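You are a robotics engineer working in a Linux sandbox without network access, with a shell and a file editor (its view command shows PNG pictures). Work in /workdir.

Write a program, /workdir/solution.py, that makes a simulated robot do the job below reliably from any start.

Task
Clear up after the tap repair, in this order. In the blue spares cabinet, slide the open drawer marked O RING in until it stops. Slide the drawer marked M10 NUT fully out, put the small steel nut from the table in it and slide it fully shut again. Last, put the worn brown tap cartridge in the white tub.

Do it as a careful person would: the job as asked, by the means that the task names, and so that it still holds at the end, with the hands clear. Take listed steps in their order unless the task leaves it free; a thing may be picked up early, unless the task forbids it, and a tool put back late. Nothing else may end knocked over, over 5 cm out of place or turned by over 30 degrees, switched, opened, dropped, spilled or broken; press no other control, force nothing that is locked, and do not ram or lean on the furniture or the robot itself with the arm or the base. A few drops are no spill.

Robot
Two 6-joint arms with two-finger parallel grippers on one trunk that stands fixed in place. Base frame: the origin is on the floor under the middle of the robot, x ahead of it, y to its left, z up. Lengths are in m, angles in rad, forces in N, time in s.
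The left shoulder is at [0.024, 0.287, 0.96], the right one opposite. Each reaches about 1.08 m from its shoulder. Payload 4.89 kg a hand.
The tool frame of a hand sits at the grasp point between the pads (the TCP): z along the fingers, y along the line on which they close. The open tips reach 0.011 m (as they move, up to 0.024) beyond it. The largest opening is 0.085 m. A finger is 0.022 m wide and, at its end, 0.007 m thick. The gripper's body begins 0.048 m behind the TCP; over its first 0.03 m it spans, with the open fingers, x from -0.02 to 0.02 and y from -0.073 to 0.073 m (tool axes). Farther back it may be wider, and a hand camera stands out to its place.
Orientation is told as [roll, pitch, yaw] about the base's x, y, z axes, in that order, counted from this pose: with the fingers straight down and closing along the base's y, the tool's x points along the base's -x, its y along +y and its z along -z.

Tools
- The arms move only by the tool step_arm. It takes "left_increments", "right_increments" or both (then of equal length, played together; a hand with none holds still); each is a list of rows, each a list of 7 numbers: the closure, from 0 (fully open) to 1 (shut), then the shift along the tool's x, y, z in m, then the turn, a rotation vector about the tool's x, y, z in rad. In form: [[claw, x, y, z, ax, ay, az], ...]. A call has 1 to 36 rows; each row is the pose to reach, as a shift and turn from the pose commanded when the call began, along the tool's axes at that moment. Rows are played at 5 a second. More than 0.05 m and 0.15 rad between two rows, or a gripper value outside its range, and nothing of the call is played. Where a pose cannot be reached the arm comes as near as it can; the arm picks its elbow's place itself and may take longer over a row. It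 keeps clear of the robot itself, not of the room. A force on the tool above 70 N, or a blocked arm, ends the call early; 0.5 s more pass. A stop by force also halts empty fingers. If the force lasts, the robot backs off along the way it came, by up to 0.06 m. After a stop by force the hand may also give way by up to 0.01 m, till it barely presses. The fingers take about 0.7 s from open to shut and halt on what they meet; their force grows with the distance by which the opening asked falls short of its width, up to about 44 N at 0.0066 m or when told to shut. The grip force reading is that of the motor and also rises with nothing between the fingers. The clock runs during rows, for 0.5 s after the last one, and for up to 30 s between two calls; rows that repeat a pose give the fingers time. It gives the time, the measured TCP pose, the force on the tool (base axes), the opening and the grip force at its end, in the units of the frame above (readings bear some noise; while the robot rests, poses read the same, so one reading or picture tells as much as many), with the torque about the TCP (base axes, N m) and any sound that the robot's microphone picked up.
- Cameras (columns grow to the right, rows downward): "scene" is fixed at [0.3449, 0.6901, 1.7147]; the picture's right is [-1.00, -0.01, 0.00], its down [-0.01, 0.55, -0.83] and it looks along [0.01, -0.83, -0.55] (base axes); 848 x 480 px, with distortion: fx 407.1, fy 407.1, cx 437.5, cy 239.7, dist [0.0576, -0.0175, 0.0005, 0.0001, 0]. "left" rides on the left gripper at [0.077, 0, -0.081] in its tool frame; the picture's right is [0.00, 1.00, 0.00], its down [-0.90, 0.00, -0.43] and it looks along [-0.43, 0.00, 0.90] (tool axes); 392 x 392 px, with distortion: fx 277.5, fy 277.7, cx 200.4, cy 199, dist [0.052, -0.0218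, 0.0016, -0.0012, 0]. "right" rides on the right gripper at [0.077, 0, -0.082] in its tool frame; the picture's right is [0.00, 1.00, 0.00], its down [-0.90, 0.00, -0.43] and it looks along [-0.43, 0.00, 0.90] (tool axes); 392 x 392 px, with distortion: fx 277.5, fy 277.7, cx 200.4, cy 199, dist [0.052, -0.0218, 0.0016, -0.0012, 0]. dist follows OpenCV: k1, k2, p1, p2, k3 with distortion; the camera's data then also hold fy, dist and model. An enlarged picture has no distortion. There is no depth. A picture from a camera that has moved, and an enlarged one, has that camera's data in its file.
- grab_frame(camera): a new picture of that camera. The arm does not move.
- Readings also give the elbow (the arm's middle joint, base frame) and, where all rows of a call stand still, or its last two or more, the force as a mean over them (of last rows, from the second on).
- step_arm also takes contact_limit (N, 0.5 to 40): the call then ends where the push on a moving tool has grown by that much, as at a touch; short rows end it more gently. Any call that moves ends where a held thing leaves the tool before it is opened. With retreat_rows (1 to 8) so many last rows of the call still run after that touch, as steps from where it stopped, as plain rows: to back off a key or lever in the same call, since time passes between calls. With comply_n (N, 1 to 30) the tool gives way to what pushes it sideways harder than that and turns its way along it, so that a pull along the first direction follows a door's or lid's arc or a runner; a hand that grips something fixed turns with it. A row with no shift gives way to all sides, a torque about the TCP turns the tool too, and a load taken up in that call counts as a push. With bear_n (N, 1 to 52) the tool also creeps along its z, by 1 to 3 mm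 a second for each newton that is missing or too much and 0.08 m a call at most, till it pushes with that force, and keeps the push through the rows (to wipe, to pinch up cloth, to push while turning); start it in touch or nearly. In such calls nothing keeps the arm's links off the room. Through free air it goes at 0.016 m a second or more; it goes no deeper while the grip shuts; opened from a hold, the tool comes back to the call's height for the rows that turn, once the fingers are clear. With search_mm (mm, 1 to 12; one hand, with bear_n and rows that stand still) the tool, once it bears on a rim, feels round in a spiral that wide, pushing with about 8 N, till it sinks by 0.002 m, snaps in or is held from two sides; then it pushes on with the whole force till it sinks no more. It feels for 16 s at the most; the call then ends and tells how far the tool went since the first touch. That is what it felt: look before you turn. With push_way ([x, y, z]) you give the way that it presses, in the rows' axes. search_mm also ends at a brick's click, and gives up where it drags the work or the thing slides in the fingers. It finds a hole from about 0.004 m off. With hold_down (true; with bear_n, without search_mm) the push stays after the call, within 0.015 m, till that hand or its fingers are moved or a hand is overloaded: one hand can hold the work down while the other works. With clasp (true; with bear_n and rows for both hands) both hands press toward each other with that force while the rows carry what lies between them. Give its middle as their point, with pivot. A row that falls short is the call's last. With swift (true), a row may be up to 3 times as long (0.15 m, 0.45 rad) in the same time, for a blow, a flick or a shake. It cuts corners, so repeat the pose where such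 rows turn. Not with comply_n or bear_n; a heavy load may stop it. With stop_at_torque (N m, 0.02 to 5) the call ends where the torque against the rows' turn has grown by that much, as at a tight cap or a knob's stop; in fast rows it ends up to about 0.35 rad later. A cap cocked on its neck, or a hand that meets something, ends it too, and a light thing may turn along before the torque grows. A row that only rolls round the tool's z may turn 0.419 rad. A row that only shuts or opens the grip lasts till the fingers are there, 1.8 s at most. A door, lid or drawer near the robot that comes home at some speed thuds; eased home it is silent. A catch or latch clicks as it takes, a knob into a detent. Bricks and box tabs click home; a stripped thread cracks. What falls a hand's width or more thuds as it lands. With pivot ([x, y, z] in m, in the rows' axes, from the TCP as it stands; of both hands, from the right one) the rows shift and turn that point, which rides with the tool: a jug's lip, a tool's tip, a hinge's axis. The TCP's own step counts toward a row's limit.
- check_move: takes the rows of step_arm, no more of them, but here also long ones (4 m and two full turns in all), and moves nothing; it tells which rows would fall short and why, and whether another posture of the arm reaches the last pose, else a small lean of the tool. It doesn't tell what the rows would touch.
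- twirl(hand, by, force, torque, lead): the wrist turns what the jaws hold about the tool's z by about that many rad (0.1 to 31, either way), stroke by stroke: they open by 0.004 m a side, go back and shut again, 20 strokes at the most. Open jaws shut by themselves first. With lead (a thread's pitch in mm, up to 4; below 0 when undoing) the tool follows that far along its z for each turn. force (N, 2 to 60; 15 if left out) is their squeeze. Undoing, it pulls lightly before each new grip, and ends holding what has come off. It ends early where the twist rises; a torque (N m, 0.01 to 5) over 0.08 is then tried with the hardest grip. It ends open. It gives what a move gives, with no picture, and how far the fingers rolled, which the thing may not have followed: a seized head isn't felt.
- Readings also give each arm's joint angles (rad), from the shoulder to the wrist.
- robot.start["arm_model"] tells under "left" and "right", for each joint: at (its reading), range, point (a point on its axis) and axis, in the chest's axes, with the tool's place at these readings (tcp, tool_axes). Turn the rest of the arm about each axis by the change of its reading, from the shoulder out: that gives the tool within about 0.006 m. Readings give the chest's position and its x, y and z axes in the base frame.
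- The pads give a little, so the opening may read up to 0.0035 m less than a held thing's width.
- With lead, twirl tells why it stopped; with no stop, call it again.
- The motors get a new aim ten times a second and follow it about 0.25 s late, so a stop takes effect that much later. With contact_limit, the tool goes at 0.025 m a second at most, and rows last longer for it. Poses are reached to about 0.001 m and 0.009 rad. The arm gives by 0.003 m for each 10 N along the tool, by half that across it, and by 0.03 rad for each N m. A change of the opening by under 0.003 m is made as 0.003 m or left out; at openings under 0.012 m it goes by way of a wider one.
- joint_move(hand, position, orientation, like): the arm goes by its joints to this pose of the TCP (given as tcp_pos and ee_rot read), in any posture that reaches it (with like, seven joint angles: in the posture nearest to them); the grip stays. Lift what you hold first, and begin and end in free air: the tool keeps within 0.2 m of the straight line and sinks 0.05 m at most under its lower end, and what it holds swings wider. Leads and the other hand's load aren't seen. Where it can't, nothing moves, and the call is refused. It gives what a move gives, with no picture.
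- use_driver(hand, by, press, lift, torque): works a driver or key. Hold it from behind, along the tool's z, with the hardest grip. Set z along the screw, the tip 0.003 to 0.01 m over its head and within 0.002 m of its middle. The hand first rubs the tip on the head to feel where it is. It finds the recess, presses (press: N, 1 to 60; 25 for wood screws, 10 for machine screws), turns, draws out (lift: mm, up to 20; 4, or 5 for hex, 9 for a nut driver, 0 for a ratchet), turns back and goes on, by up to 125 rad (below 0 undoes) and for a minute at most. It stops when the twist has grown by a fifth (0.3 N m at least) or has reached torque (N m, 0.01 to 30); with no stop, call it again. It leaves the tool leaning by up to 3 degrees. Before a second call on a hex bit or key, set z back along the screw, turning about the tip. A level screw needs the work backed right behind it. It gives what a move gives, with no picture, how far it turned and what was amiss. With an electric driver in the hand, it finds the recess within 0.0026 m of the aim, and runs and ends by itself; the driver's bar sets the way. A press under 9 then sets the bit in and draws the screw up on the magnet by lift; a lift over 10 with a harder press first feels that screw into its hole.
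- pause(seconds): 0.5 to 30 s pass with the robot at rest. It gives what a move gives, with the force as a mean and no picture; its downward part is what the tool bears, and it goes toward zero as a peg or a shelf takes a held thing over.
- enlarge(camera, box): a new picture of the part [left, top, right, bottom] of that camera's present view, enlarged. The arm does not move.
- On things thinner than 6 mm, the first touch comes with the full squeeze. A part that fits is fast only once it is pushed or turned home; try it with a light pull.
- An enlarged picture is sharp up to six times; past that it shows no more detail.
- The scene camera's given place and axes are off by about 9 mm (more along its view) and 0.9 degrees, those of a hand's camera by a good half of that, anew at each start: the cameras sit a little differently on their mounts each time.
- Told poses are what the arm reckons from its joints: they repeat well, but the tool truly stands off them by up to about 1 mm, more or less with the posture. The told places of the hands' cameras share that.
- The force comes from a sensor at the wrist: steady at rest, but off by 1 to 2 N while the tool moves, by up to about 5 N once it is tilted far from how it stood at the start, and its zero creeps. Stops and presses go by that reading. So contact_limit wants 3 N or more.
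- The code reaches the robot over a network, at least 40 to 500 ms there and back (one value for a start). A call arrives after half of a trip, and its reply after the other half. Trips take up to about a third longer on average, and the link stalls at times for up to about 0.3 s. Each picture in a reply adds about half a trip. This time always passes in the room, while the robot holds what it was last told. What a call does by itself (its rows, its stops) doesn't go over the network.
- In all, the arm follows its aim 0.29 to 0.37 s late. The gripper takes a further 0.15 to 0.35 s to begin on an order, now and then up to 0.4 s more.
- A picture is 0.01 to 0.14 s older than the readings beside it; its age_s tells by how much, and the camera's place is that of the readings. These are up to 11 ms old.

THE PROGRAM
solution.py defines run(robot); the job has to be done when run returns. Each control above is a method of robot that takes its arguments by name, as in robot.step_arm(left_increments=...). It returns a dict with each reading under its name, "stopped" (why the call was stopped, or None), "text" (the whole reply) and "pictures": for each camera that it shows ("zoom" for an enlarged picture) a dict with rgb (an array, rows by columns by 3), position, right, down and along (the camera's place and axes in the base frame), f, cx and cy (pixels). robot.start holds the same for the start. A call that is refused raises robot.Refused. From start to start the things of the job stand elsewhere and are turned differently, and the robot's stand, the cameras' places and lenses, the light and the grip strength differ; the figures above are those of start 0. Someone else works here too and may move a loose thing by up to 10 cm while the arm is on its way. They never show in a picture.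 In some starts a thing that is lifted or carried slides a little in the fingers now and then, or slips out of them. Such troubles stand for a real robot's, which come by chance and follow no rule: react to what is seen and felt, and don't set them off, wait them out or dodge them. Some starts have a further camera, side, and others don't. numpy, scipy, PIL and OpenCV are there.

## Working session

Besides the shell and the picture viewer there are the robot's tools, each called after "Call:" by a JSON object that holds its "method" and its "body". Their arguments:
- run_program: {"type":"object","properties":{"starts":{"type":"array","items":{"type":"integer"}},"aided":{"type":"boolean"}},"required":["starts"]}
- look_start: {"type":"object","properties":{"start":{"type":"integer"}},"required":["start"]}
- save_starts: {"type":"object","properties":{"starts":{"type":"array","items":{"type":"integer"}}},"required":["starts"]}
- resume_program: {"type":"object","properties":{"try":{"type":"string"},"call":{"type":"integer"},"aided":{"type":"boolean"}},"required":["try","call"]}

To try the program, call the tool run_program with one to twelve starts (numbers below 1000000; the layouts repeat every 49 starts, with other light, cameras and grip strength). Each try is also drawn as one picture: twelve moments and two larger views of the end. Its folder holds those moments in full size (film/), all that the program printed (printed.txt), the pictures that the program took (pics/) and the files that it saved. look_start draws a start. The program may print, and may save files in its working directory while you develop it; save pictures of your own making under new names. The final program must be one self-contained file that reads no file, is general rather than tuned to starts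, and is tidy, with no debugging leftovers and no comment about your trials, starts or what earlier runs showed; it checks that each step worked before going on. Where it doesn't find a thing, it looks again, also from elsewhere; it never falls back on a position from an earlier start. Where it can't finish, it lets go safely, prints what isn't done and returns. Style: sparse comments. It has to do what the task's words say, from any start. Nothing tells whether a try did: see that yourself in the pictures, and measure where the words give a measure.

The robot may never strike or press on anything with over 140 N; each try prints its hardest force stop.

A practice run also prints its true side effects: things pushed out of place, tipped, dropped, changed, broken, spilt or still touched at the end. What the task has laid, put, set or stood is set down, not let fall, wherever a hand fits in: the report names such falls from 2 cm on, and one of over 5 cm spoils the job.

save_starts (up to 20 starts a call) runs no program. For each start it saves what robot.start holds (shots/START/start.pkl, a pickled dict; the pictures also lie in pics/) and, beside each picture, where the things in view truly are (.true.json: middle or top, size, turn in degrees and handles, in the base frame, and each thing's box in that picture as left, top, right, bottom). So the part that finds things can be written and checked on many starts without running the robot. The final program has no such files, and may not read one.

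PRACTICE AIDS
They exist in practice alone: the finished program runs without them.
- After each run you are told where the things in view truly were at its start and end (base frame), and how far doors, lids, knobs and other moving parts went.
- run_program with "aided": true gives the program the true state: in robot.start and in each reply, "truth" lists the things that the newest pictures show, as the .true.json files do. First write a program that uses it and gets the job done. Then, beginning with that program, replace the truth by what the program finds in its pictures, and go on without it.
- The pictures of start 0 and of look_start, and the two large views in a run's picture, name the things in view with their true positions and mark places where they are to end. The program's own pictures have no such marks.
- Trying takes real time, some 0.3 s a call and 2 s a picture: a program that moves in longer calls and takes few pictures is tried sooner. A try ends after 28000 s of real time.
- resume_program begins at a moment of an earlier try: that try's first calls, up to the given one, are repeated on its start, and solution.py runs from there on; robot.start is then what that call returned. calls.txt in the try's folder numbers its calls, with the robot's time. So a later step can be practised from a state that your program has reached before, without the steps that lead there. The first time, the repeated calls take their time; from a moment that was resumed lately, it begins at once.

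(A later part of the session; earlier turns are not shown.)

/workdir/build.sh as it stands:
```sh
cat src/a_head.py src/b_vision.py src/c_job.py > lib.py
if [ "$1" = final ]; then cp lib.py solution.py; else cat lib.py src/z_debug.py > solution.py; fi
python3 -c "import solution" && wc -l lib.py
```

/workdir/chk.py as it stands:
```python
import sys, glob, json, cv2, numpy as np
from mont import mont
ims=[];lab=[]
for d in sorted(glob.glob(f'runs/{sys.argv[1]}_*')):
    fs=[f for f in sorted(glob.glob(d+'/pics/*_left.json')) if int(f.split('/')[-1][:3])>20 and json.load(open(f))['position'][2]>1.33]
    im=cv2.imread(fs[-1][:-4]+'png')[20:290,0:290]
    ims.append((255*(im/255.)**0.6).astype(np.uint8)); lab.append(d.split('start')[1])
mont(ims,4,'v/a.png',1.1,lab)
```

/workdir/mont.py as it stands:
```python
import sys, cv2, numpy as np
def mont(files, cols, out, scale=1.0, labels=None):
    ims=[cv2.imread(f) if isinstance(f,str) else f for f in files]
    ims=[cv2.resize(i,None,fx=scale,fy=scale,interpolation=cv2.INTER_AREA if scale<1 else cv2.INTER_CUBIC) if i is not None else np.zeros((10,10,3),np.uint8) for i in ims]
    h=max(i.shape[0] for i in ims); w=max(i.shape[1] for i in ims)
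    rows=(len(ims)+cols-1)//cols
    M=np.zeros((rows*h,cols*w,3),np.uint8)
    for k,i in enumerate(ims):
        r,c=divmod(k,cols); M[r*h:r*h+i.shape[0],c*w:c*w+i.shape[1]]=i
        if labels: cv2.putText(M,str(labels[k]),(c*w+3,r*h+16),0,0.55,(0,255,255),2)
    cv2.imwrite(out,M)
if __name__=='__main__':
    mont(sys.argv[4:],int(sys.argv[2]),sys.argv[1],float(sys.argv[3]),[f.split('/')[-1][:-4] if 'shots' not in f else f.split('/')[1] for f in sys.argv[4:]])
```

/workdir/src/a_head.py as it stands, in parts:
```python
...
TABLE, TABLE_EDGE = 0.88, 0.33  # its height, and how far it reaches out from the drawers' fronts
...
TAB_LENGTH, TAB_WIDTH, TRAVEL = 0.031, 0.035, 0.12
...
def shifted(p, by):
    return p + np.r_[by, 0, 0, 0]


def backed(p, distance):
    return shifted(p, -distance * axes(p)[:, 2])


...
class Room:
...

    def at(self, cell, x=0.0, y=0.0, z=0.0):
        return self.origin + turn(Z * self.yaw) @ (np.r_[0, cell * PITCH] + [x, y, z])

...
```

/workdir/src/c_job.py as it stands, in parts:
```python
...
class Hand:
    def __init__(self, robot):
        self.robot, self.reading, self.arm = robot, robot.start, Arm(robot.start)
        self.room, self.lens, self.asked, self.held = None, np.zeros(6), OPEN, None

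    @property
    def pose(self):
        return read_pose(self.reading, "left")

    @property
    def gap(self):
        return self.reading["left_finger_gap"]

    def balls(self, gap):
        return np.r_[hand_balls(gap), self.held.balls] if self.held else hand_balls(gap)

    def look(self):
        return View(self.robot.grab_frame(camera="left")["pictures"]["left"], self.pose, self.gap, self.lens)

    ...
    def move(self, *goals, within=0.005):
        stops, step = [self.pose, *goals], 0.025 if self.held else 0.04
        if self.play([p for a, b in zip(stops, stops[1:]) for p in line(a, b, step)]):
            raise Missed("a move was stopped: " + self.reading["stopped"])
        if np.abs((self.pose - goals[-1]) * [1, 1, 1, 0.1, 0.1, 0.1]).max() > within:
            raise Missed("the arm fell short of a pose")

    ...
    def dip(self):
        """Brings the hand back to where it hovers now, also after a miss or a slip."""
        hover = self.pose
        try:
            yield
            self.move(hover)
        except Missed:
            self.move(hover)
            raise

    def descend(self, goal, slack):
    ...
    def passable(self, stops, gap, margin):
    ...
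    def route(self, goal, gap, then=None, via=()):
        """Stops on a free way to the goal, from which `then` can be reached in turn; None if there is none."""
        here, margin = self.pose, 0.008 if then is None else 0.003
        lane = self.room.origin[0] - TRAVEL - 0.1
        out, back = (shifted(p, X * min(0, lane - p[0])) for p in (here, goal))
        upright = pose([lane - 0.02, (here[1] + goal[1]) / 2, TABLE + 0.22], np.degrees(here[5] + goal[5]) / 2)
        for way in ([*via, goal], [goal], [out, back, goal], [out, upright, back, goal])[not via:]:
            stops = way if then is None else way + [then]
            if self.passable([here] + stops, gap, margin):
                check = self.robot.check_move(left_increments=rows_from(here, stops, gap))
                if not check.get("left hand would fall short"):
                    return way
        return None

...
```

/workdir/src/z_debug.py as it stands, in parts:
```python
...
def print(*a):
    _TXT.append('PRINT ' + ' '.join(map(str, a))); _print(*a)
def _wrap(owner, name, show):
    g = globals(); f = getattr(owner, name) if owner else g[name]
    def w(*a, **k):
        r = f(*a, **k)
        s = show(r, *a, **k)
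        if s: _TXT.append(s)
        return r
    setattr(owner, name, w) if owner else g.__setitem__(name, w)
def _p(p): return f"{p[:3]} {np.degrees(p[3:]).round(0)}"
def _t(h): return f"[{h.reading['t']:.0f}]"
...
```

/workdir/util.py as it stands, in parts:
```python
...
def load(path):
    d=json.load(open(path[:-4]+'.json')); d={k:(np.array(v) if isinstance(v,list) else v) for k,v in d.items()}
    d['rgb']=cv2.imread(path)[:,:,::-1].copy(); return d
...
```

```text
truly, at the end (base frame, m): O ring drawer middle [0.669, 0.1, 1.133], slid to -0.0 (shut 0.0, open 0.12); M10 nut drawer middle [0.669, -0.03, 1.224], slid to -0.0 (shut 0.0, open 0.12); steel nut middle [0.688, -0.03, 1.206], turned 97.0 degrees; worn tap cartridge middle [0.439, -0.147, 0.895], turned -166.0 degrees; food tub middle [0.441, -0.144, 0.912], turned -108.0 degrees; M8 nut drawer middle [0.669, 0.1, 1.224], slid to 0.0 (shut 0.0, open 0.12); adjustable spanner middle [0.45, 0.25, 0.888], turned -96.0 degrees; M6 nut drawer middle [0.669, 0.23, 1.224], slid to 0.0 (shut 0.0, open 0.12); hose washer drawer middle [0.669, 0.23, 1.133], slid to 0.0 (shut 0.0, open 0.12); cross screwdriver middle [0.34, 0.32, 0.895], turned -82.0 degrees; wash jet drawer middle [0.669, 0.1, 1.315], slid to 0.0 (shut 0.0, open 0.12); cold cartridge drawer middle [0.669, 0.23, 1.315], slid to 0.0 (shut 0.0, open 0.12); fibre washer drawer middle [0.669, -0.03, 1.133], slid to 0.0 (shut 0.0, open 0.12); M5 nut drawer middle [0.669, 0.36, 1.224], slid to 0.0 (shut 0.0, open 0.12); tap washer drawer middle [0.669, 0.36, 1.133], slid to 0.0 (shut 0.0, open 0.12); rinse jet drawer middle [0.669, -0.03, 1.315], slid to 0.0 (shut 0.0, open 0.12)
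truly, parts that move: O ring drawer slides from 0 (shut) to 120 (open) mm: 120 at the start, -0 to 120 on the way, -0 at the end; M10 nut drawer slides from 0 (shut) to 120 (open) mm: 0 at the start, 0 to 120 on the way, -0 at the end; gland nut drawer slides from 0 (shut) to 120 (open) mm: 0 at the start, 0 to 0 on the way, 0 at the end; spray rose drawer slides from 0 (shut) to 120 (open) mm: 0 at the start, 0 to 0 on the way, 0 at the end; drain seal drawer slides from 0 (shut) to 120 (open) mm: 0 at the start, 0 to 0 on the way, 0 at the end; table foot drawer slides from 0 (shut) to 120 (open) mm: 0 at the start, 0 to 0 on the way, 0 at the end; rinse jet drawer slides from 0 (shut) to 120 (open) mm: 0 at the start, 0 to 0 on the way, 0 at the end; fibre washer drawer slides from 0 (shut) to 120 (open) mm: 0 at the start, 0 to 0 on the way, 0 at the end
Trying again: the fingers didn't close on the nut

start 35092: the program ran to its end; ended at 190 s after 102 calls; force stops 0; side effects: none; picture: runs/022_start35092/film.png
truly, at the start (base frame, m): O ring drawer middle [0.549, 0.2, 1.133], slid to 0.12 (shut 0.0, open 0.12); M10 nut drawer middle [0.669, 0.07, 1.224], slid to 0.0 (shut 0.0, open 0.12); steel nut middle [0.361, 0.177, 0.882], turned -147.0 degrees; worn tap cartridge middle [0.317, 0.105, 0.891], turned 61.0 degrees; food tub middle [0.44, -0.06, 0.912], turned -90.0 degrees; gland nut drawer middle [0.669, -0.06, 1.224], slid to 0.0 (shut 0.0, open 0.12); spray rose drawer middle [0.669, -0.06, 1.315], slid to 0.0 (shut 0.0, open 0.12); drain seal drawer middle [0.669, -0.06, 1.133], slid to 0.0 (shut 0.0, open 0.12); table foot drawer middle [0.669, -0.06, 1.406], slid to 0.0 (shut 0.0, open 0.12); wall plug drawer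 middle [0.669, 0.2, 1.406], slid to 0.0 (shut 0.0, open 0.12); 13 A fuse drawer middle [0.669, 0.33, 1.406], slid to 0.0 (shut 0.0, open 0.12); rinse jet drawer middle [0.669, 0.07, 1.315], slid to 0.0 (shut 0.0, open 0.12); fibre washer drawer middle [0.669, 0.07, 1.133], slid to 0.0 (shut 0.0, open 0.12); wash jet drawer middle [0.669, 0.2, 1.315], slid to 0.0 (shut 0.0, open 0.12); cold cartridge drawer middle [0.669, 0.33, 1.315], slid to 0.0 (shut 0.0, open 0.12); rack clip drawer middle [0.669, 0.07, 1.406], slid to 0.0 (shut 0.0, open 0.12)
truly, at the end (base frame, m): O ring drawer middle [0.669, 0.2, 1.133], slid to -0.0 (shut 0.0, open 0.12); M10 nut drawer middle [0.669, 0.07, 1.224], slid to -0.0 (shut 0.0, open 0.12); worn tap cartridge middle [0.437, -0.061, 0.895], turned 15.0 degrees; food tub middle [0.44, -0.06, 0.912], turned -90.0 degrees; M8 nut drawer middle [0.669, 0.2, 1.224], slid to 0.0 (shut 0.0, open 0.12); fibre washer drawer middle [0.669, 0.07, 1.133], slid to 0.0 (shut 0.0, open 0.12); wash jet drawer middle [0.669, 0.2, 1.315], slid to 0.0 (shut 0.0, open 0.12); rinse jet drawer middle [0.669, 0.07, 1.315], slid to 0.0 (shut 0.0, open 0.12); adjustable spanner middle [0.45, 0.35, 0.888], turned -96.0 degrees; hose washer drawer middle [0.669, 0.33, 1.133], slid to 0.0 (shut 0.0, open 0.12); M6 nut drawer middle [0.669, 0.33, 1.224], slid to 0.0 (shut 0.0, open 0.12); drain seal drawer middle [0.669, -0.06, 1.133], slid to 0.0 (shut 0.0, open 0.12); gland nut drawer middle [0.669, -0.06, 1.224], slid to 0.0 (shut 0.0, open 0.12); cold cartridge drawer middle [0.669, 0.33, 1.315], slid to 0.0 (shut 0.0, open 0.12); wall plug drawer middle [0.669, 0.2, 1.406], slid to 0.0 (shut 0.0, open 0.12); rack clip drawer middle [0.669, 0.07, 1.406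], slid to 0.0 (shut 0.0, open 0.12)
truly, parts that move: O ring drawer slides from 0 (shut) to 120 (open) mm: 120 at the start, -0 to 120 on the way, -0 at the end; M10 nut drawer slides from 0 (shut) to 120 (open) mm: 0 at the start, 0 to 120 on the way, -0 at the end; gland nut drawer slides from 0 (shut) to 120 (open) mm: 0 at the start, 0 to 0 on the way, 0 at the end; spray rose drawer slides from 0 (shut) to 120 (open) mm: 0 at the start, 0 to 0 on the way, 0 at the end; drain seal drawer slides from 0 (shut) to 120 (open) mm: 0 at the start, 0 to 0 on the way, 0 at the end; table foot drawer slides from 0 (shut) to 120 (open) mm: 0 at the start, 0 to 0 on the way, 0 at the end; wall plug drawer slides from 0 (shut) to 120 (open) mm: 0 at the start, 0 to 0 on the way, 0 at the end; 13 A fuse drawer slides from 0 (shut) to 120 (open) mm: 0 at the start, 0 to 0 on the way, 0 at the end

start 580410: the program ran to its end; ended at 194 s after 101 calls; force stops 0; side effects: none; picture: runs/022_start580410/film.png
truly, at the start (base frame, m): O ring drawer middle [0.449, 0.15, 1.133], slid to 0.12 (shut 0.0, open 0.12); M10 nut drawer middle [0.569, 0.02, 1.224], slid to 0.0 (shut 0.0, open 0.12); worn tap cartridge middle [0.273, 0.063, 0.891], turned 13.0 degrees; food tub middle [0.268, -0.094, 0.912], turned 52.0 degrees; gland nut drawer middle [0.569, -0.11, 1.224], slid to 0.0 (shut 0.0, open 0.12); spray rose drawer middle [0.569, -0.11, 1.315], slid to 0.0 (shut 0.0, open 0.12); drain seal drawer middle [0.569, -0.11, 1.133], slid to 0.0 (shut 0.0, open 0.12); table foot drawer middle [0.569, -0.11, 1.406], slid to 0.0 (shut 0.0, open 0.12); 13 A fuse drawer middle [0.569, 0.28, 1.406], slid to 0.0 (shut 0.0, open 0.12); wall plug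 drawer middle [0.569, 0.15, 1.406], slid to 0.0 (shut 0.0, open 0.12); cold cartridge drawer middle [0.569, 0.28, 1.315], slid to 0.0 (shut 0.0, open 0.12); wash jet drawer middle [0.569, 0.15, 1.315], slid to 0.0 (shut 0.0, open 0.12); rinse jet drawer middle [0.569, 0.02, 1.315], slid to 0.0 (shut 0.0, open 0.12); 5 A fuse drawer middle [0.569, 0.41, 1.406], slid to 0.0 (shut 0.0, open 0.12); cold tap cartridge middle [0.585, 0.251, 1.306], turned 0.0 degrees; fibre washer drawer middle [0.569, 0.02, 1.133], slid to 0.0 (shut 0.0, open 0.12)
truly, at the end (base frame, m): O ring drawer middle [0.569, 0.15, 1.133], slid to -0.0 (shut 0.0, open 0.12); M10 nut drawer middle [0.569, 0.02, 1.224], slid to -0.0 (shut 0.0, open 0.12); worn tap cartridge middle [0.271, -0.096, 0.895], turned -30.0 degrees; food tub middle [0.268, -0.094, 0.912], turned 52.0 degrees; M8 nut drawer middle [0.569, 0.15, 1.224], slid to 0.0 (shut 0.0, open 0.12); wash jet drawer middle [0.569, 0.15, 1.315], slid to 0.0 (shut 0.0, open 0.12); fibre washer drawer middle [0.569, 0.02, 1.133], slid to 0.0 (shut 0.0, open 0.12); M6 nut drawer middle [0.569, 0.28, 1.224], slid to 0.0 (shut 0.0, open 0.12); hose washer drawer middle [0.569, 0.28, 1.133], slid to 0.0 (shut 0.0, open 0.12); rinse jet drawer middle [0.569, 0.02, 1.315], slid to 0.0 (shut 0.0, open 0.12); cold cartridge drawer middle [0.569, 0.28, 1.315], slid to 0.0 (shut 0.0, open 0.12); cross screwdriver middle [0.24, 0.37, 0.895], turned -82.0 degrees; table foot drawer middle [0.569, -0.11, 1.406], slid to 0.0 (shut 0.0, open 0.12); wall plug drawer middle [0.569, 0.15, 1.406], slid to 0.0 (shut 0.0, open 0.12); spray rose drawer middle [0.569, -0.11, 1.315], slid to 0.0 (shut 0.0, open 0.12); rack clip drawer middle [0.569, 0.02,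 1.406], slid to 0.0 (shut 0.0, open 0.12)
truly, parts that move: O ring drawer slides from 0 (shut) to 120 (open) mm: 120 at the start, -0 to 120 on the way, -0 at the end; M10 nut drawer slides from 0 (shut) to 120 (open) mm: 0 at the start, 0 to 120 on the way, -0 at the end; gland nut drawer slides from 0 (shut) to 120 (open) mm: 0 at the start, 0 to 0 on the way, 0 at the end; spray rose drawer slides from 0 (shut) to 120 (open) mm: 0 at the start, 0 to 0 on the way, 0 at the end; drain seal drawer slides from 0 (shut) to 120 (open) mm: 0 at the start, 0 to 0 on the way, 0 at the end; table foot drawer slides from 0 (shut) to 120 (open) mm: 0 at the start, 0 to 0 on the way, 0 at the end; 13 A fuse drawer slides from 0 (shut) to 120 (open) mm: 0 at the start, 0 to 0 on the way, 0 at the end; wall plug drawer slides from 0 (shut) to 120 (open) mm: 0 at the start, 0 to 0 on the way, 0 at the end
```

```bash
cd /workdir && python3 chk.py 022 && cp v/a.png v/b.png && d=runs/022_start615815 && sed -n 70,104p $d/calls.txt | tr '\n' ';' && ls $d/pics | grep png | sed -n 14,28p | tr '\n' ' ' && python3 - <<'E'
import glob,json,cv2,numpy as np
from mont import mont
d='/workdir/runs/022_start615815'
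fs=sorted(glob.glob(d+'/pics/*_left.json'))
fs=[f for f in fs if int(f.split('/')[-1][:3])>85][:8]
for f in fs:
    j=json.load(open(f)); print(f[-13:],j['position'],j['along'])
mont([cv2.imread(f[:-4]+'png') for f in fs],4,'/workdir/v/a.png',0.8,[f[-13:-10] for f in fs])
E
```

```text
70 141.9 s check_move;71 143.8 s step_arm;72 143.9 s grab_frame;73 145.1 s enlarge;74 145.7 s check_move;75 148.2 s step_arm;76 148.3 s grab_frame;77 149.5 s enlarge;78 150.1 s check_move;79 151.2 s step_arm;80 155.9 s step_arm;81 159.0 s step_arm;82 160.1 s step_arm;83 161.6 s step_arm;84 163.0 s step_arm;85 164.1 s step_arm;86 164.2 s check_move;87 166.7 s step_arm;88 168.6 s step_arm;89 168.7 s grab_frame;90 169.3 s check_move;91 171.0 s step_arm;92 171.1 s grab_frame;93 172.3 s enlarge;94 172.6 s check_move;95 174.5 s step_arm;96 174.6 s grab_frame;97 175.8 s enlarge;98 176.2 s check_move;99 178.7 s step_arm;100 178.8 s grab_frame;101 180.0 s enlarge;102 180.3 s enlarge;103 180.6 s check_move;104 183.9 s step_arm;050_left.png 051_zoom.png 075_left.png 088_left.png 091_left.png 092_zoom.png 096_left.png 097_zoom.png 111_left.png 114_left.png 115_zoom.png 118_left.png 119_zoom.png 123_left.png 124_zoom.png 088_left.json [0.2435, -0.081, 1.2003] [0.4354, 0.0018, -0.9003]
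091_left.json [0.2435, 0.0809, 1.201] [0.4296, -0.0023, -0.903]
096_left.json [0.1642, 0.0939, 1.0387] [0.5138, -0.5716, -0.6397]
111_left.json [0.2424, -0.0783, 1.2012] [0.4335, -0.0056, -0.9011]
114_left.json [0.2439, 0.0792, 1.2022] [0.4289, 0.0039, -0.9033]
118_left.json [0.2442, 0.2403, 1.2014] [0.4264, -0.0044, -0.9046]
123_left.json [0.2445, -0.0803, 1.2021] [0.431, 0.0033, -0.9023]
128_left.json [0.4068, -0.0257, 1.1491] [0.1962, 0.416, -0.888]
```

View /workdir/v/b.png

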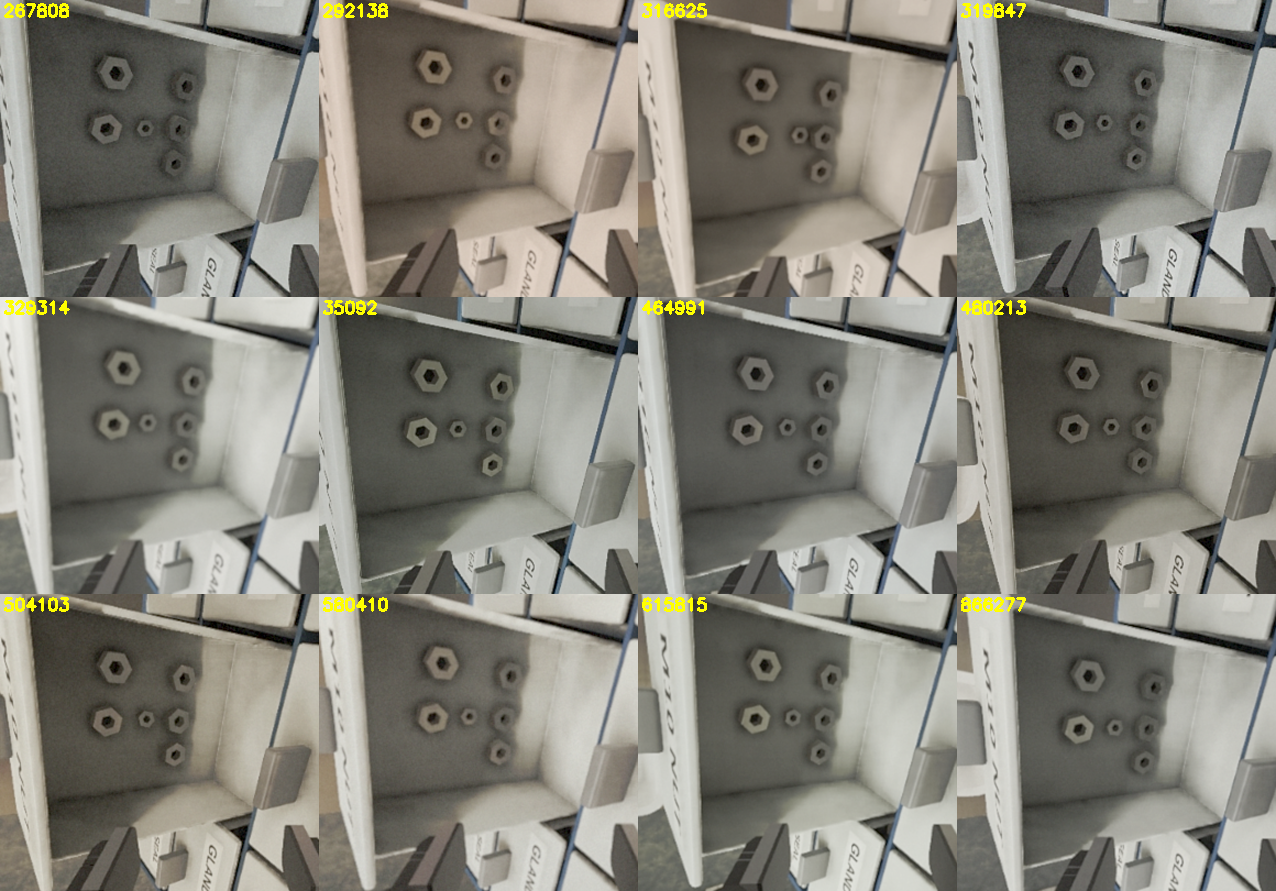

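View /workdir/v/a.png

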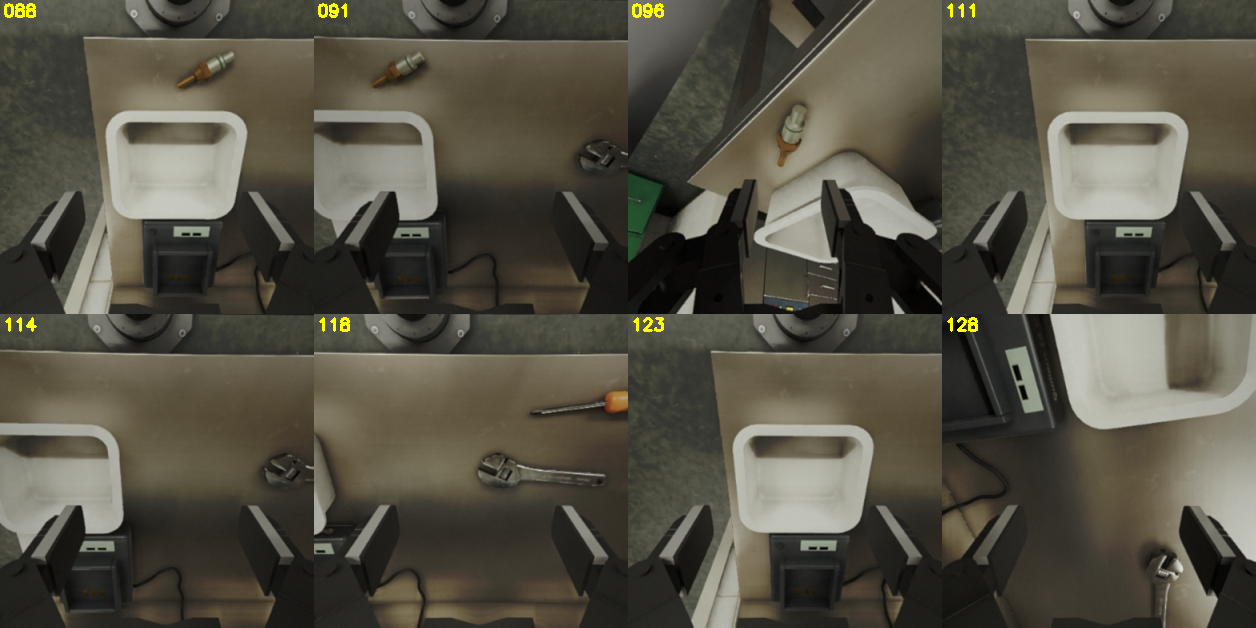

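```bash
cd /workdir && cp solution.py v/solution_final1.py && python3 - <<'E'
p='src/c_job.py'; s=open(p).read()
s=s.replace('''        """Brings the hand back to where it hovers now, also after a miss or a slip."""
        hover = self.pose
        try:
            yield
            self.move(hover)
        except Missed:
            self.move(hover)
            raise
''','''        """Brings the hand back up from a dip that begins here, also after a miss or a slip."""
        hover = self.pose
        try:
            yield
            self.move(*self.lift(hover) if self.held else [hover])
        except Missed:
            self.move(hover)
            raise

    def lift(self, hover):
        """Stops that raise the held thing and take it in from the table's edge, as far as there is room."""
        clear = backed(self.pose, 0.025)
        for inward in np.linspace(np.clip(self.room.lane - hover[0], 0, 0.08), 0, 4, endpoint=False):
            top = shifted(hover, inward * X)
            if inward > 0.005 and self.passable([self.pose, clear, top], self.gap, 0.008):
                return [clear, top]
        return [hover]
''')
s=s.replace('''        here, margin = self.pose, 0.008 if then is None else 0.003
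        lane = self.room.origin[0] - TRAVEL - 0.1
''','''        here, lane, margin = self.pose, self.room.lane, 0.008 if then is None else 0.003
''')
open(p,'w').write(s)
p='src/a_head.py'; s=open(p).read()
s=s.replace('''    def at(self, cell, x=0.0''','''    @property
    def lane(self):
        """The x at which the hand passes in front of an open drawer."""
        return self.origin[0] - TRAVEL - 0.1

    def at(self, cell, x=0.0''')
open(p,'w').write(s)
E
cat >> src/z_debug.py <<'E'
_wrap(Hand, 'lift', lambda r, h, hover: f"{_t(h)} lift from {_p(h.pose)} inward {(r[-1]-hover)[0]:.3f} edge {r[-1][0]-h.room.origin[0]+TABLE_EDGE:.3f}")
E
sh build.sh; echo $((615815%49)) $((9031%49)) $((267808%49)) $((329314%49))
```

```text
1044 lib.py
32 15 23 34
```

Call:
{"method": "run_program", "body": {"starts": [615815,329314,267808]}}

```text
start 615815: the program ran to its end; ended at 290 s after 178 calls; force stops 0; side effects: none; picture: runs/023_start615815/film.png
truly, at the start (base frame, m): O ring drawer middle [0.499, 0.2, 1.133], slid to 0.12 (shut 0.0, open 0.12); M10 nut drawer middle [0.619, 0.07, 1.224], slid to 0.0 (shut 0.0, open 0.12); steel nut middle [0.264, 0.137, 0.882], turned -38.0 degrees; worn tap cartridge middle [0.268, -0.022, 0.891], turned 119.0 degrees; food tub middle [0.39, -0.06, 0.912], turned -90.0 degrees; gland nut drawer middle [0.619, -0.06, 1.224], slid to 0.0 (shut 0.0, open 0.12); spray rose drawer middle [0.619, -0.06, 1.315], slid to 0.0 (shut 0.0, open 0.12); drain seal drawer middle [0.619, -0.06, 1.133], slid to 0.0 (shut 0.0, open 0.12); wall plug drawer middle [0.619, 0.2, 1.406], slid to 0.0 (shut 0.0, open 0.12); table foot drawer middle [0.619, -0.06, 1.406], slid to 0.0 (shut 0.0, open 0.12); 13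 A fuse drawer middle [0.619, 0.33, 1.406], slid to 0.0 (shut 0.0, open 0.12); rack clip drawer middle [0.619, 0.07, 1.406], slid to 0.0 (shut 0.0, open 0.12); wash jet drawer middle [0.619, 0.2, 1.315], slid to 0.0 (shut 0.0, open 0.12); wall plug middle [0.665, 0.172, 1.389], turned -86.0 degrees; wall plug middle [0.668, 0.199, 1.389], turned -90.0 degrees; cold cartridge drawer middle [0.619, 0.33, 1.315], slid to 0.0 (shut 0.0, open 0.12)
truly, at the end (base frame, m): O ring drawer middle [0.619, 0.2, 1.133], slid to -0.0 (shut 0.0, open 0.12); M10 nut drawer middle [0.619, 0.07, 1.224], slid to -0.0 (shut 0.0, open 0.12); steel nut middle [0.644, 0.07, 1.21], turned 0.0 degrees; worn tap cartridge middle [0.386, -0.059, 0.895], turned 177.0 degrees; food tub middle [0.39, -0.06, 0.912], turned -90.0 degrees; M8 nut drawer middle [0.619, 0.2, 1.224], slid to 0.0 (shut 0.0, open 0.12); O ring seal middle [0.612, 0.231, 1.114], turned -144.0 degrees; fibre washer drawer middle [0.619, 0.07, 1.133], slid to 0.0 (shut 0.0, open 0.12); wash jet drawer middle [0.619, 0.2, 1.315], slid to 0.0 (shut 0.0, open 0.12); rinse jet drawer middle [0.619, 0.07, 1.315], slid to 0.0 (shut 0.0, open 0.12); adjustable spanner middle [0.4, 0.35, 0.888], turned -96.0 degrees; M6 nut drawer middle [0.619, 0.33, 1.224], slid to 0.0 (shut 0.0, open 0.12); hose washer drawer middle [0.619, 0.33, 1.133], slid to 0.0 (shut 0.0, open 0.12); O ring seal middle [0.665, 0.227, 1.114], turned -8.0 degrees; hose washer middle [0.614, 0.357, 1.114], turned -1.0 degrees; gland nut drawer middle [0.619, -0.06, 1.224], slid to 0.0 (shut 0.0, open 0.12)
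truly, parts that move: O ring drawer slides from 0 (shut) to 120 (open) mm: 120 at the start, -0 to 120 on the way, -0 at the end; M10 nut drawer slides from 0 (shut) to 120 (open) mm: 0 at the start, 0 to 120 on the way, -0 at the end; gland nut drawer slides from 0 (shut) to 120 (open) mm: 0 at the start, 0 to 0 on the way, 0 at the end; spray rose drawer slides from 0 (shut) to 120 (open) mm: 0 at the start, 0 to 0 on the way, 0 at the end; drain seal drawer slides from 0 (shut) to 120 (open) mm: 0 at the start, 0 to 0 on the way, 0 at the end; wall plug drawer slides from 0 (shut) to 120 (open) mm: 0 at the start, 0 to 0 on the way, 0 at the end; table foot drawer slides from 0 (shut) to 120 (open) mm: 0 at the start, 0 to 0 on the way, 0 at the end; 13 A fuse drawer slides from 0 (shut) to 120 (open) mm: 0 at the start, 0 to 0 on the way, 0 at the end
Trying again: it slipped out of the fingers

start 329314: the program ran to its end; ended at 248 s after 122 calls; force stops 0; side effects: none; picture: runs/023_start329314/film.png
truly, at the start (base frame, m): O ring drawer middle [0.499, 0.15, 1.133], slid to 0.12 (shut 0.0, open 0.12); M10 nut drawer middle [0.619, 0.02, 1.224], slid to 0.0 (shut 0.0, open 0.12); steel nut middle [0.445, 0.099, 0.882], turned 158.0 degrees; worn tap cartridge middle [0.267, 0.026, 0.891], turned 66.0 degrees; food tub middle [0.395, -0.093, 0.912], turned 171.0 degrees; table foot drawer middle [0.619, -0.11, 1.406], slid to 0.0 (shut 0.0, open 0.12); wall plug drawer middle [0.619, 0.15, 1.406], slid to 0.0 (shut 0.0, open 0.12); spray rose drawer middle [0.619, -0.11, 1.315], slid to 0.0 (shut 0.0, open 0.12); rack clip drawer middle [0.619, 0.02, 1.406], slid to 0.0 (shut 0.0, open 0.12); 13 A fuse drawer middle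 [0.619, 0.28, 1.406], slid to 0.0 (shut 0.0, open 0.12); wash jet drawer middle [0.619, 0.15, 1.315], slid to 0.0 (shut 0.0, open 0.12); rinse jet drawer middle [0.619, 0.02, 1.315], slid to 0.0 (shut 0.0, open 0.12); cold cartridge drawer middle [0.619, 0.28, 1.315], slid to 0.0 (shut 0.0, open 0.12); spray rose middle [0.665, -0.138, 1.304], turned -66.0 degrees; cold tap cartridge middle [0.635, 0.251, 1.306], turned 0.0 degrees; spray rose middle [0.668, -0.08, 1.304], turned -70.0 degrees
truly, at the end (base frame, m): O ring drawer middle [0.619, 0.15, 1.133], slid to -0.0 (shut 0.0, open 0.12); M10 nut drawer middle [0.619, 0.02, 1.224], slid to -0.0 (shut 0.0, open 0.12); worn tap cartridge middle [0.393, -0.095, 0.895], turned 36.0 degrees; food tub middle [0.395, -0.093, 0.912], turned 171.0 degrees; O ring seal middle [0.612, 0.181, 1.114], turned -144.0 degrees; O ring seal middle [0.616, 0.15, 1.114], turned -141.0 degrees; M8 nut drawer middle [0.619, 0.15, 1.224], slid to 0.0 (shut 0.0, open 0.12); adjustable spanner middle [0.4, 0.3, 0.888], turned -96.0 degrees; wash jet drawer middle [0.619, 0.15, 1.315], slid to 0.0 (shut 0.0, open 0.12); hose washer drawer middle [0.619, 0.28, 1.133], slid to 0.0 (shut 0.0, open 0.12); fibre washer drawer middle [0.619, 0.02, 1.133], slid to 0.0 (shut 0.0, open 0.12); M6 nut drawer middle [0.619, 0.28, 1.224], slid to 0.0 (shut 0.0, open 0.12); O ring seal middle [0.665, 0.177, 1.114], turned -8.0 degrees; cold cartridge drawer middle [0.619, 0.28, 1.315], slid to 0.0 (shut 0.0, open 0.12); rinse jet drawer middle [0.619, 0.02, 1.315], slid to 0.0 (shut 0.0, open 0.12); cold tap cartridge middle [0.635, 0.251, 1.306], turned 0.0 degrees
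truly, parts that move: O ring drawer slides from 0 (shut) to 120 (open) mm: 120 at the start, -0 to 120 on the way, -0 at the end; M10 nut drawer slides from 0 (shut) to 120 (open) mm: 0 at the start, 0 to 120 on the way, -0 at the end; table foot drawer slides from 0 (shut) to 120 (open) mm: 0 at the start, 0 to 0 on the way, 0 at the end; wall plug drawer slides from 0 (shut) to 120 (open) mm: 0 at the start, 0 to 0 on the way, 0 at the end; spray rose drawer slides from 0 (shut) to 120 (open) mm: 0 at the start, 0 to 0 on the way, 0 at the end; rack clip drawer slides from 0 (shut) to 120 (open) mm: 0 at the start, 0 to 0 on the way, 0 at the end; 13 A fuse drawer slides from 0 (shut) to 120 (open) mm: 0 at the start, 0 to 0 on the way, 0 at the end; wash jet drawer slides from 0 (shut) to 120 (open) mm: 0 at the start, 0 to 0 on the way, 0 at the end
Trying again: the fingers didn't close on the nut

start 267808: the program ran to its end; ended at 184 s after 101 calls; force stops 0; side effects: none; picture: runs/023_start267808/film.png
truly, at the start (base frame, m): O ring drawer middle [0.449, 0.1, 1.133], slid to 0.12 (shut 0.0, open 0.12); M10 nut drawer middle [0.569, -0.03, 1.224], slid to 0.0 (shut 0.0, open 0.12); steel nut middle [0.267, -0.009, 0.882], turned 79.0 degrees; worn tap cartridge middle [0.201, 0.003, 0.891], turned -119.0 degrees; food tub middle [0.264, -0.143, 0.912], turned 87.0 degrees; wall plug drawer middle [0.569, 0.1, 1.406], slid to 0.0 (shut 0.0, open 0.12); table foot drawer middle [0.569, -0.16, 1.406], slid to 0.0 (shut 0.0, open 0.12); 13 A fuse drawer middle [0.569, 0.23, 1.406], slid to 0.0 (shut 0.0, open 0.12); rack clip drawer middle [0.569, -0.03, 1.406], slid to 0.0 (shut 0.0, open 0.12); wash jet drawer middle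 [0.569, 0.1, 1.315], slid to 0.0 (shut 0.0, open 0.12); spray rose drawer middle [0.569, -0.16, 1.315], slid to 0.0 (shut 0.0, open 0.12); cold cartridge drawer middle [0.569, 0.23, 1.315], slid to 0.0 (shut 0.0, open 0.12); cold tap cartridge middle [0.585, 0.201, 1.306], turned 0.0 degrees; rinse jet drawer middle [0.569, -0.03, 1.315], slid to 0.0 (shut 0.0, open 0.12); wash jet middle [0.613, 0.133, 1.304], turned -66.0 degrees; wash jet middle [0.615, 0.072, 1.304], turned -117.0 degrees
truly, at the end (base frame, m): O ring drawer middle [0.569, 0.1, 1.133], slid to -0.0 (shut 0.0, open 0.12); M10 nut drawer middle [0.569, -0.03, 1.224], slid to -0.0 (shut 0.0, open 0.12); worn tap cartridge middle [0.263, -0.145, 0.895], turned -178.0 degrees; food tub middle [0.264, -0.143, 0.912], turned 87.0 degrees; O ring seal middle [0.562, 0.131, 1.114], turned -144.0 degrees; adjustable spanner middle [0.35, 0.25, 0.888], turned -96.0 degrees; O ring seal middle [0.566, 0.1, 1.114], turned -141.0 degrees; M8 nut drawer middle [0.569, 0.1, 1.224], slid to 0.0 (shut 0.0, open 0.12); hose washer drawer middle [0.569, 0.23, 1.133], slid to 0.0 (shut 0.0, open 0.12); M6 nut drawer middle [0.569, 0.23, 1.224], slid to 0.0 (shut 0.0, open 0.12); cross screwdriver middle [0.24, 0.32, 0.895], turned -82.0 degrees; wash jet drawer middle [0.569, 0.1, 1.315], slid to 0.0 (shut 0.0, open 0.12); table foot drawer middle [0.569, -0.16, 1.406], slid to 0.0 (shut 0.0, open 0.12); cold cartridge drawer middle [0.569, 0.23, 1.315], slid to 0.0 (shut 0.0, open 0.12); fibre washer drawer middle [0.569, -0.03, 1.133], slid to 0.0 (shut 0.0, open 0.12); O ring seal middle [0.615, 0.127, 1.114], turned -8.0 degrees
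truly, parts that move: O ring drawer slides from 0 (shut) to 120 (open) mm: 120 at the start, -0 to 120 on the way, -0 at the end; M10 nut drawer slides from 0 (shut) to 120 (open) mm: 0 at the start, 0 to 120 on the way, -0 at the end; wall plug drawer slides from 0 (shut) to 120 (open) mm: 0 at the start, 0 to 0 on the way, 0 at the end; table foot drawer slides from 0 (shut) to 120 (open) mm: 0 at the start, 0 to 0 on the way, 0 at the end; 13 A fuse drawer slides from 0 (shut) to 120 (open) mm: 0 at the start, 0 to 0 on the way, 0 at the end; rack clip drawer slides from 0 (shut) to 120 (open) mm: 0 at the start, 0 to 0 on the way, 0 at the end; wash jet drawer slides from 0 (shut) to 120 (open) mm: 0 at the start, 0 to 0 on the way, 0 at the end; spray rose drawer slides from 0 (shut) to 120 (open) mm: 0 at the start, 0 to 0 on the way, 0 at the end
```

```bash
cd /workdir && for d in runs/023_*; do echo $d; grep "lift\|SLIP\|changed [0-9]\|set_aside\|PRINT" $d/log.txt | cut -c1-135; done
```

```text
runs/023_start267808
[87] lift from [ 0.2673 -0.0085  0.9049] [ -0.  -0. -80.] inward 0.024 edge 0.110
  #11 changed 222 mm2
[158] lift from [0.2001 0.0004 0.9061] [ 0. -0. 62.] inward 0.080 edge 0.098
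runs/023_start329314
PRINT Trying again: the fingers didn't close on the nut
[137] lift from [0.4419 0.0349 0.9075] [-24.  -0.  90.] inward 0.000 edge 0.211
  #17 changed 210 mm2
[217] lift from [0.2703 0.0327 0.9062] [ 0.  0. 66.] inward 0.072 edge 0.110
runs/023_start615815
[90] lift from [0.264  0.1373 0.9049] [  0.   0. -90.] inward 0.077 edge 0.110
[96] SLIP from [0.3411 0.1356 1.0037] [  0.   0. -90.] at [0.3633 0.1845 1.0045] [  0. -14. -22.] gap 0.0 stopped in row 11 (left hand)
PRINT Trying again: it slipped out of the fingers
[143] lift from [0.3601 0.1672 0.9048] [ 0.  0. 70.] inward 0.000 edge 0.129
  #35 changed 262 mm2
[214] lift from [ 0.2607 -0.0123  0.9086] [-19. -17. -48.] inward 0.040 edge 0.043
[235] == set_aside None out {}
[257] lift from [0.3124 0.1248 0.9058] [ -0.  -0. -48.] inward 0.028 edge 0.110
```

```bash
cd /workdir && sh build.sh final && grep -c "open(\|pickle\|_TXT\|dev hooks" solution.py; awk 'length>120' solution.py | wc -l; md5sum solution.py; python3 -c "
import random; random.seed(77); L=random.sample(range(49),12); print([49*random.randrange(10,20000)+l for l in L])"
```

```text
1044 lib.py
0
0
e9434d2d2cbbbc5a93ecc3bdbe73d1cb  solution.py
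[893041, 804306, 4373, 449982, 46057, 798707, 277750, 307554, 815052, 624397, 294143, 532737]
```

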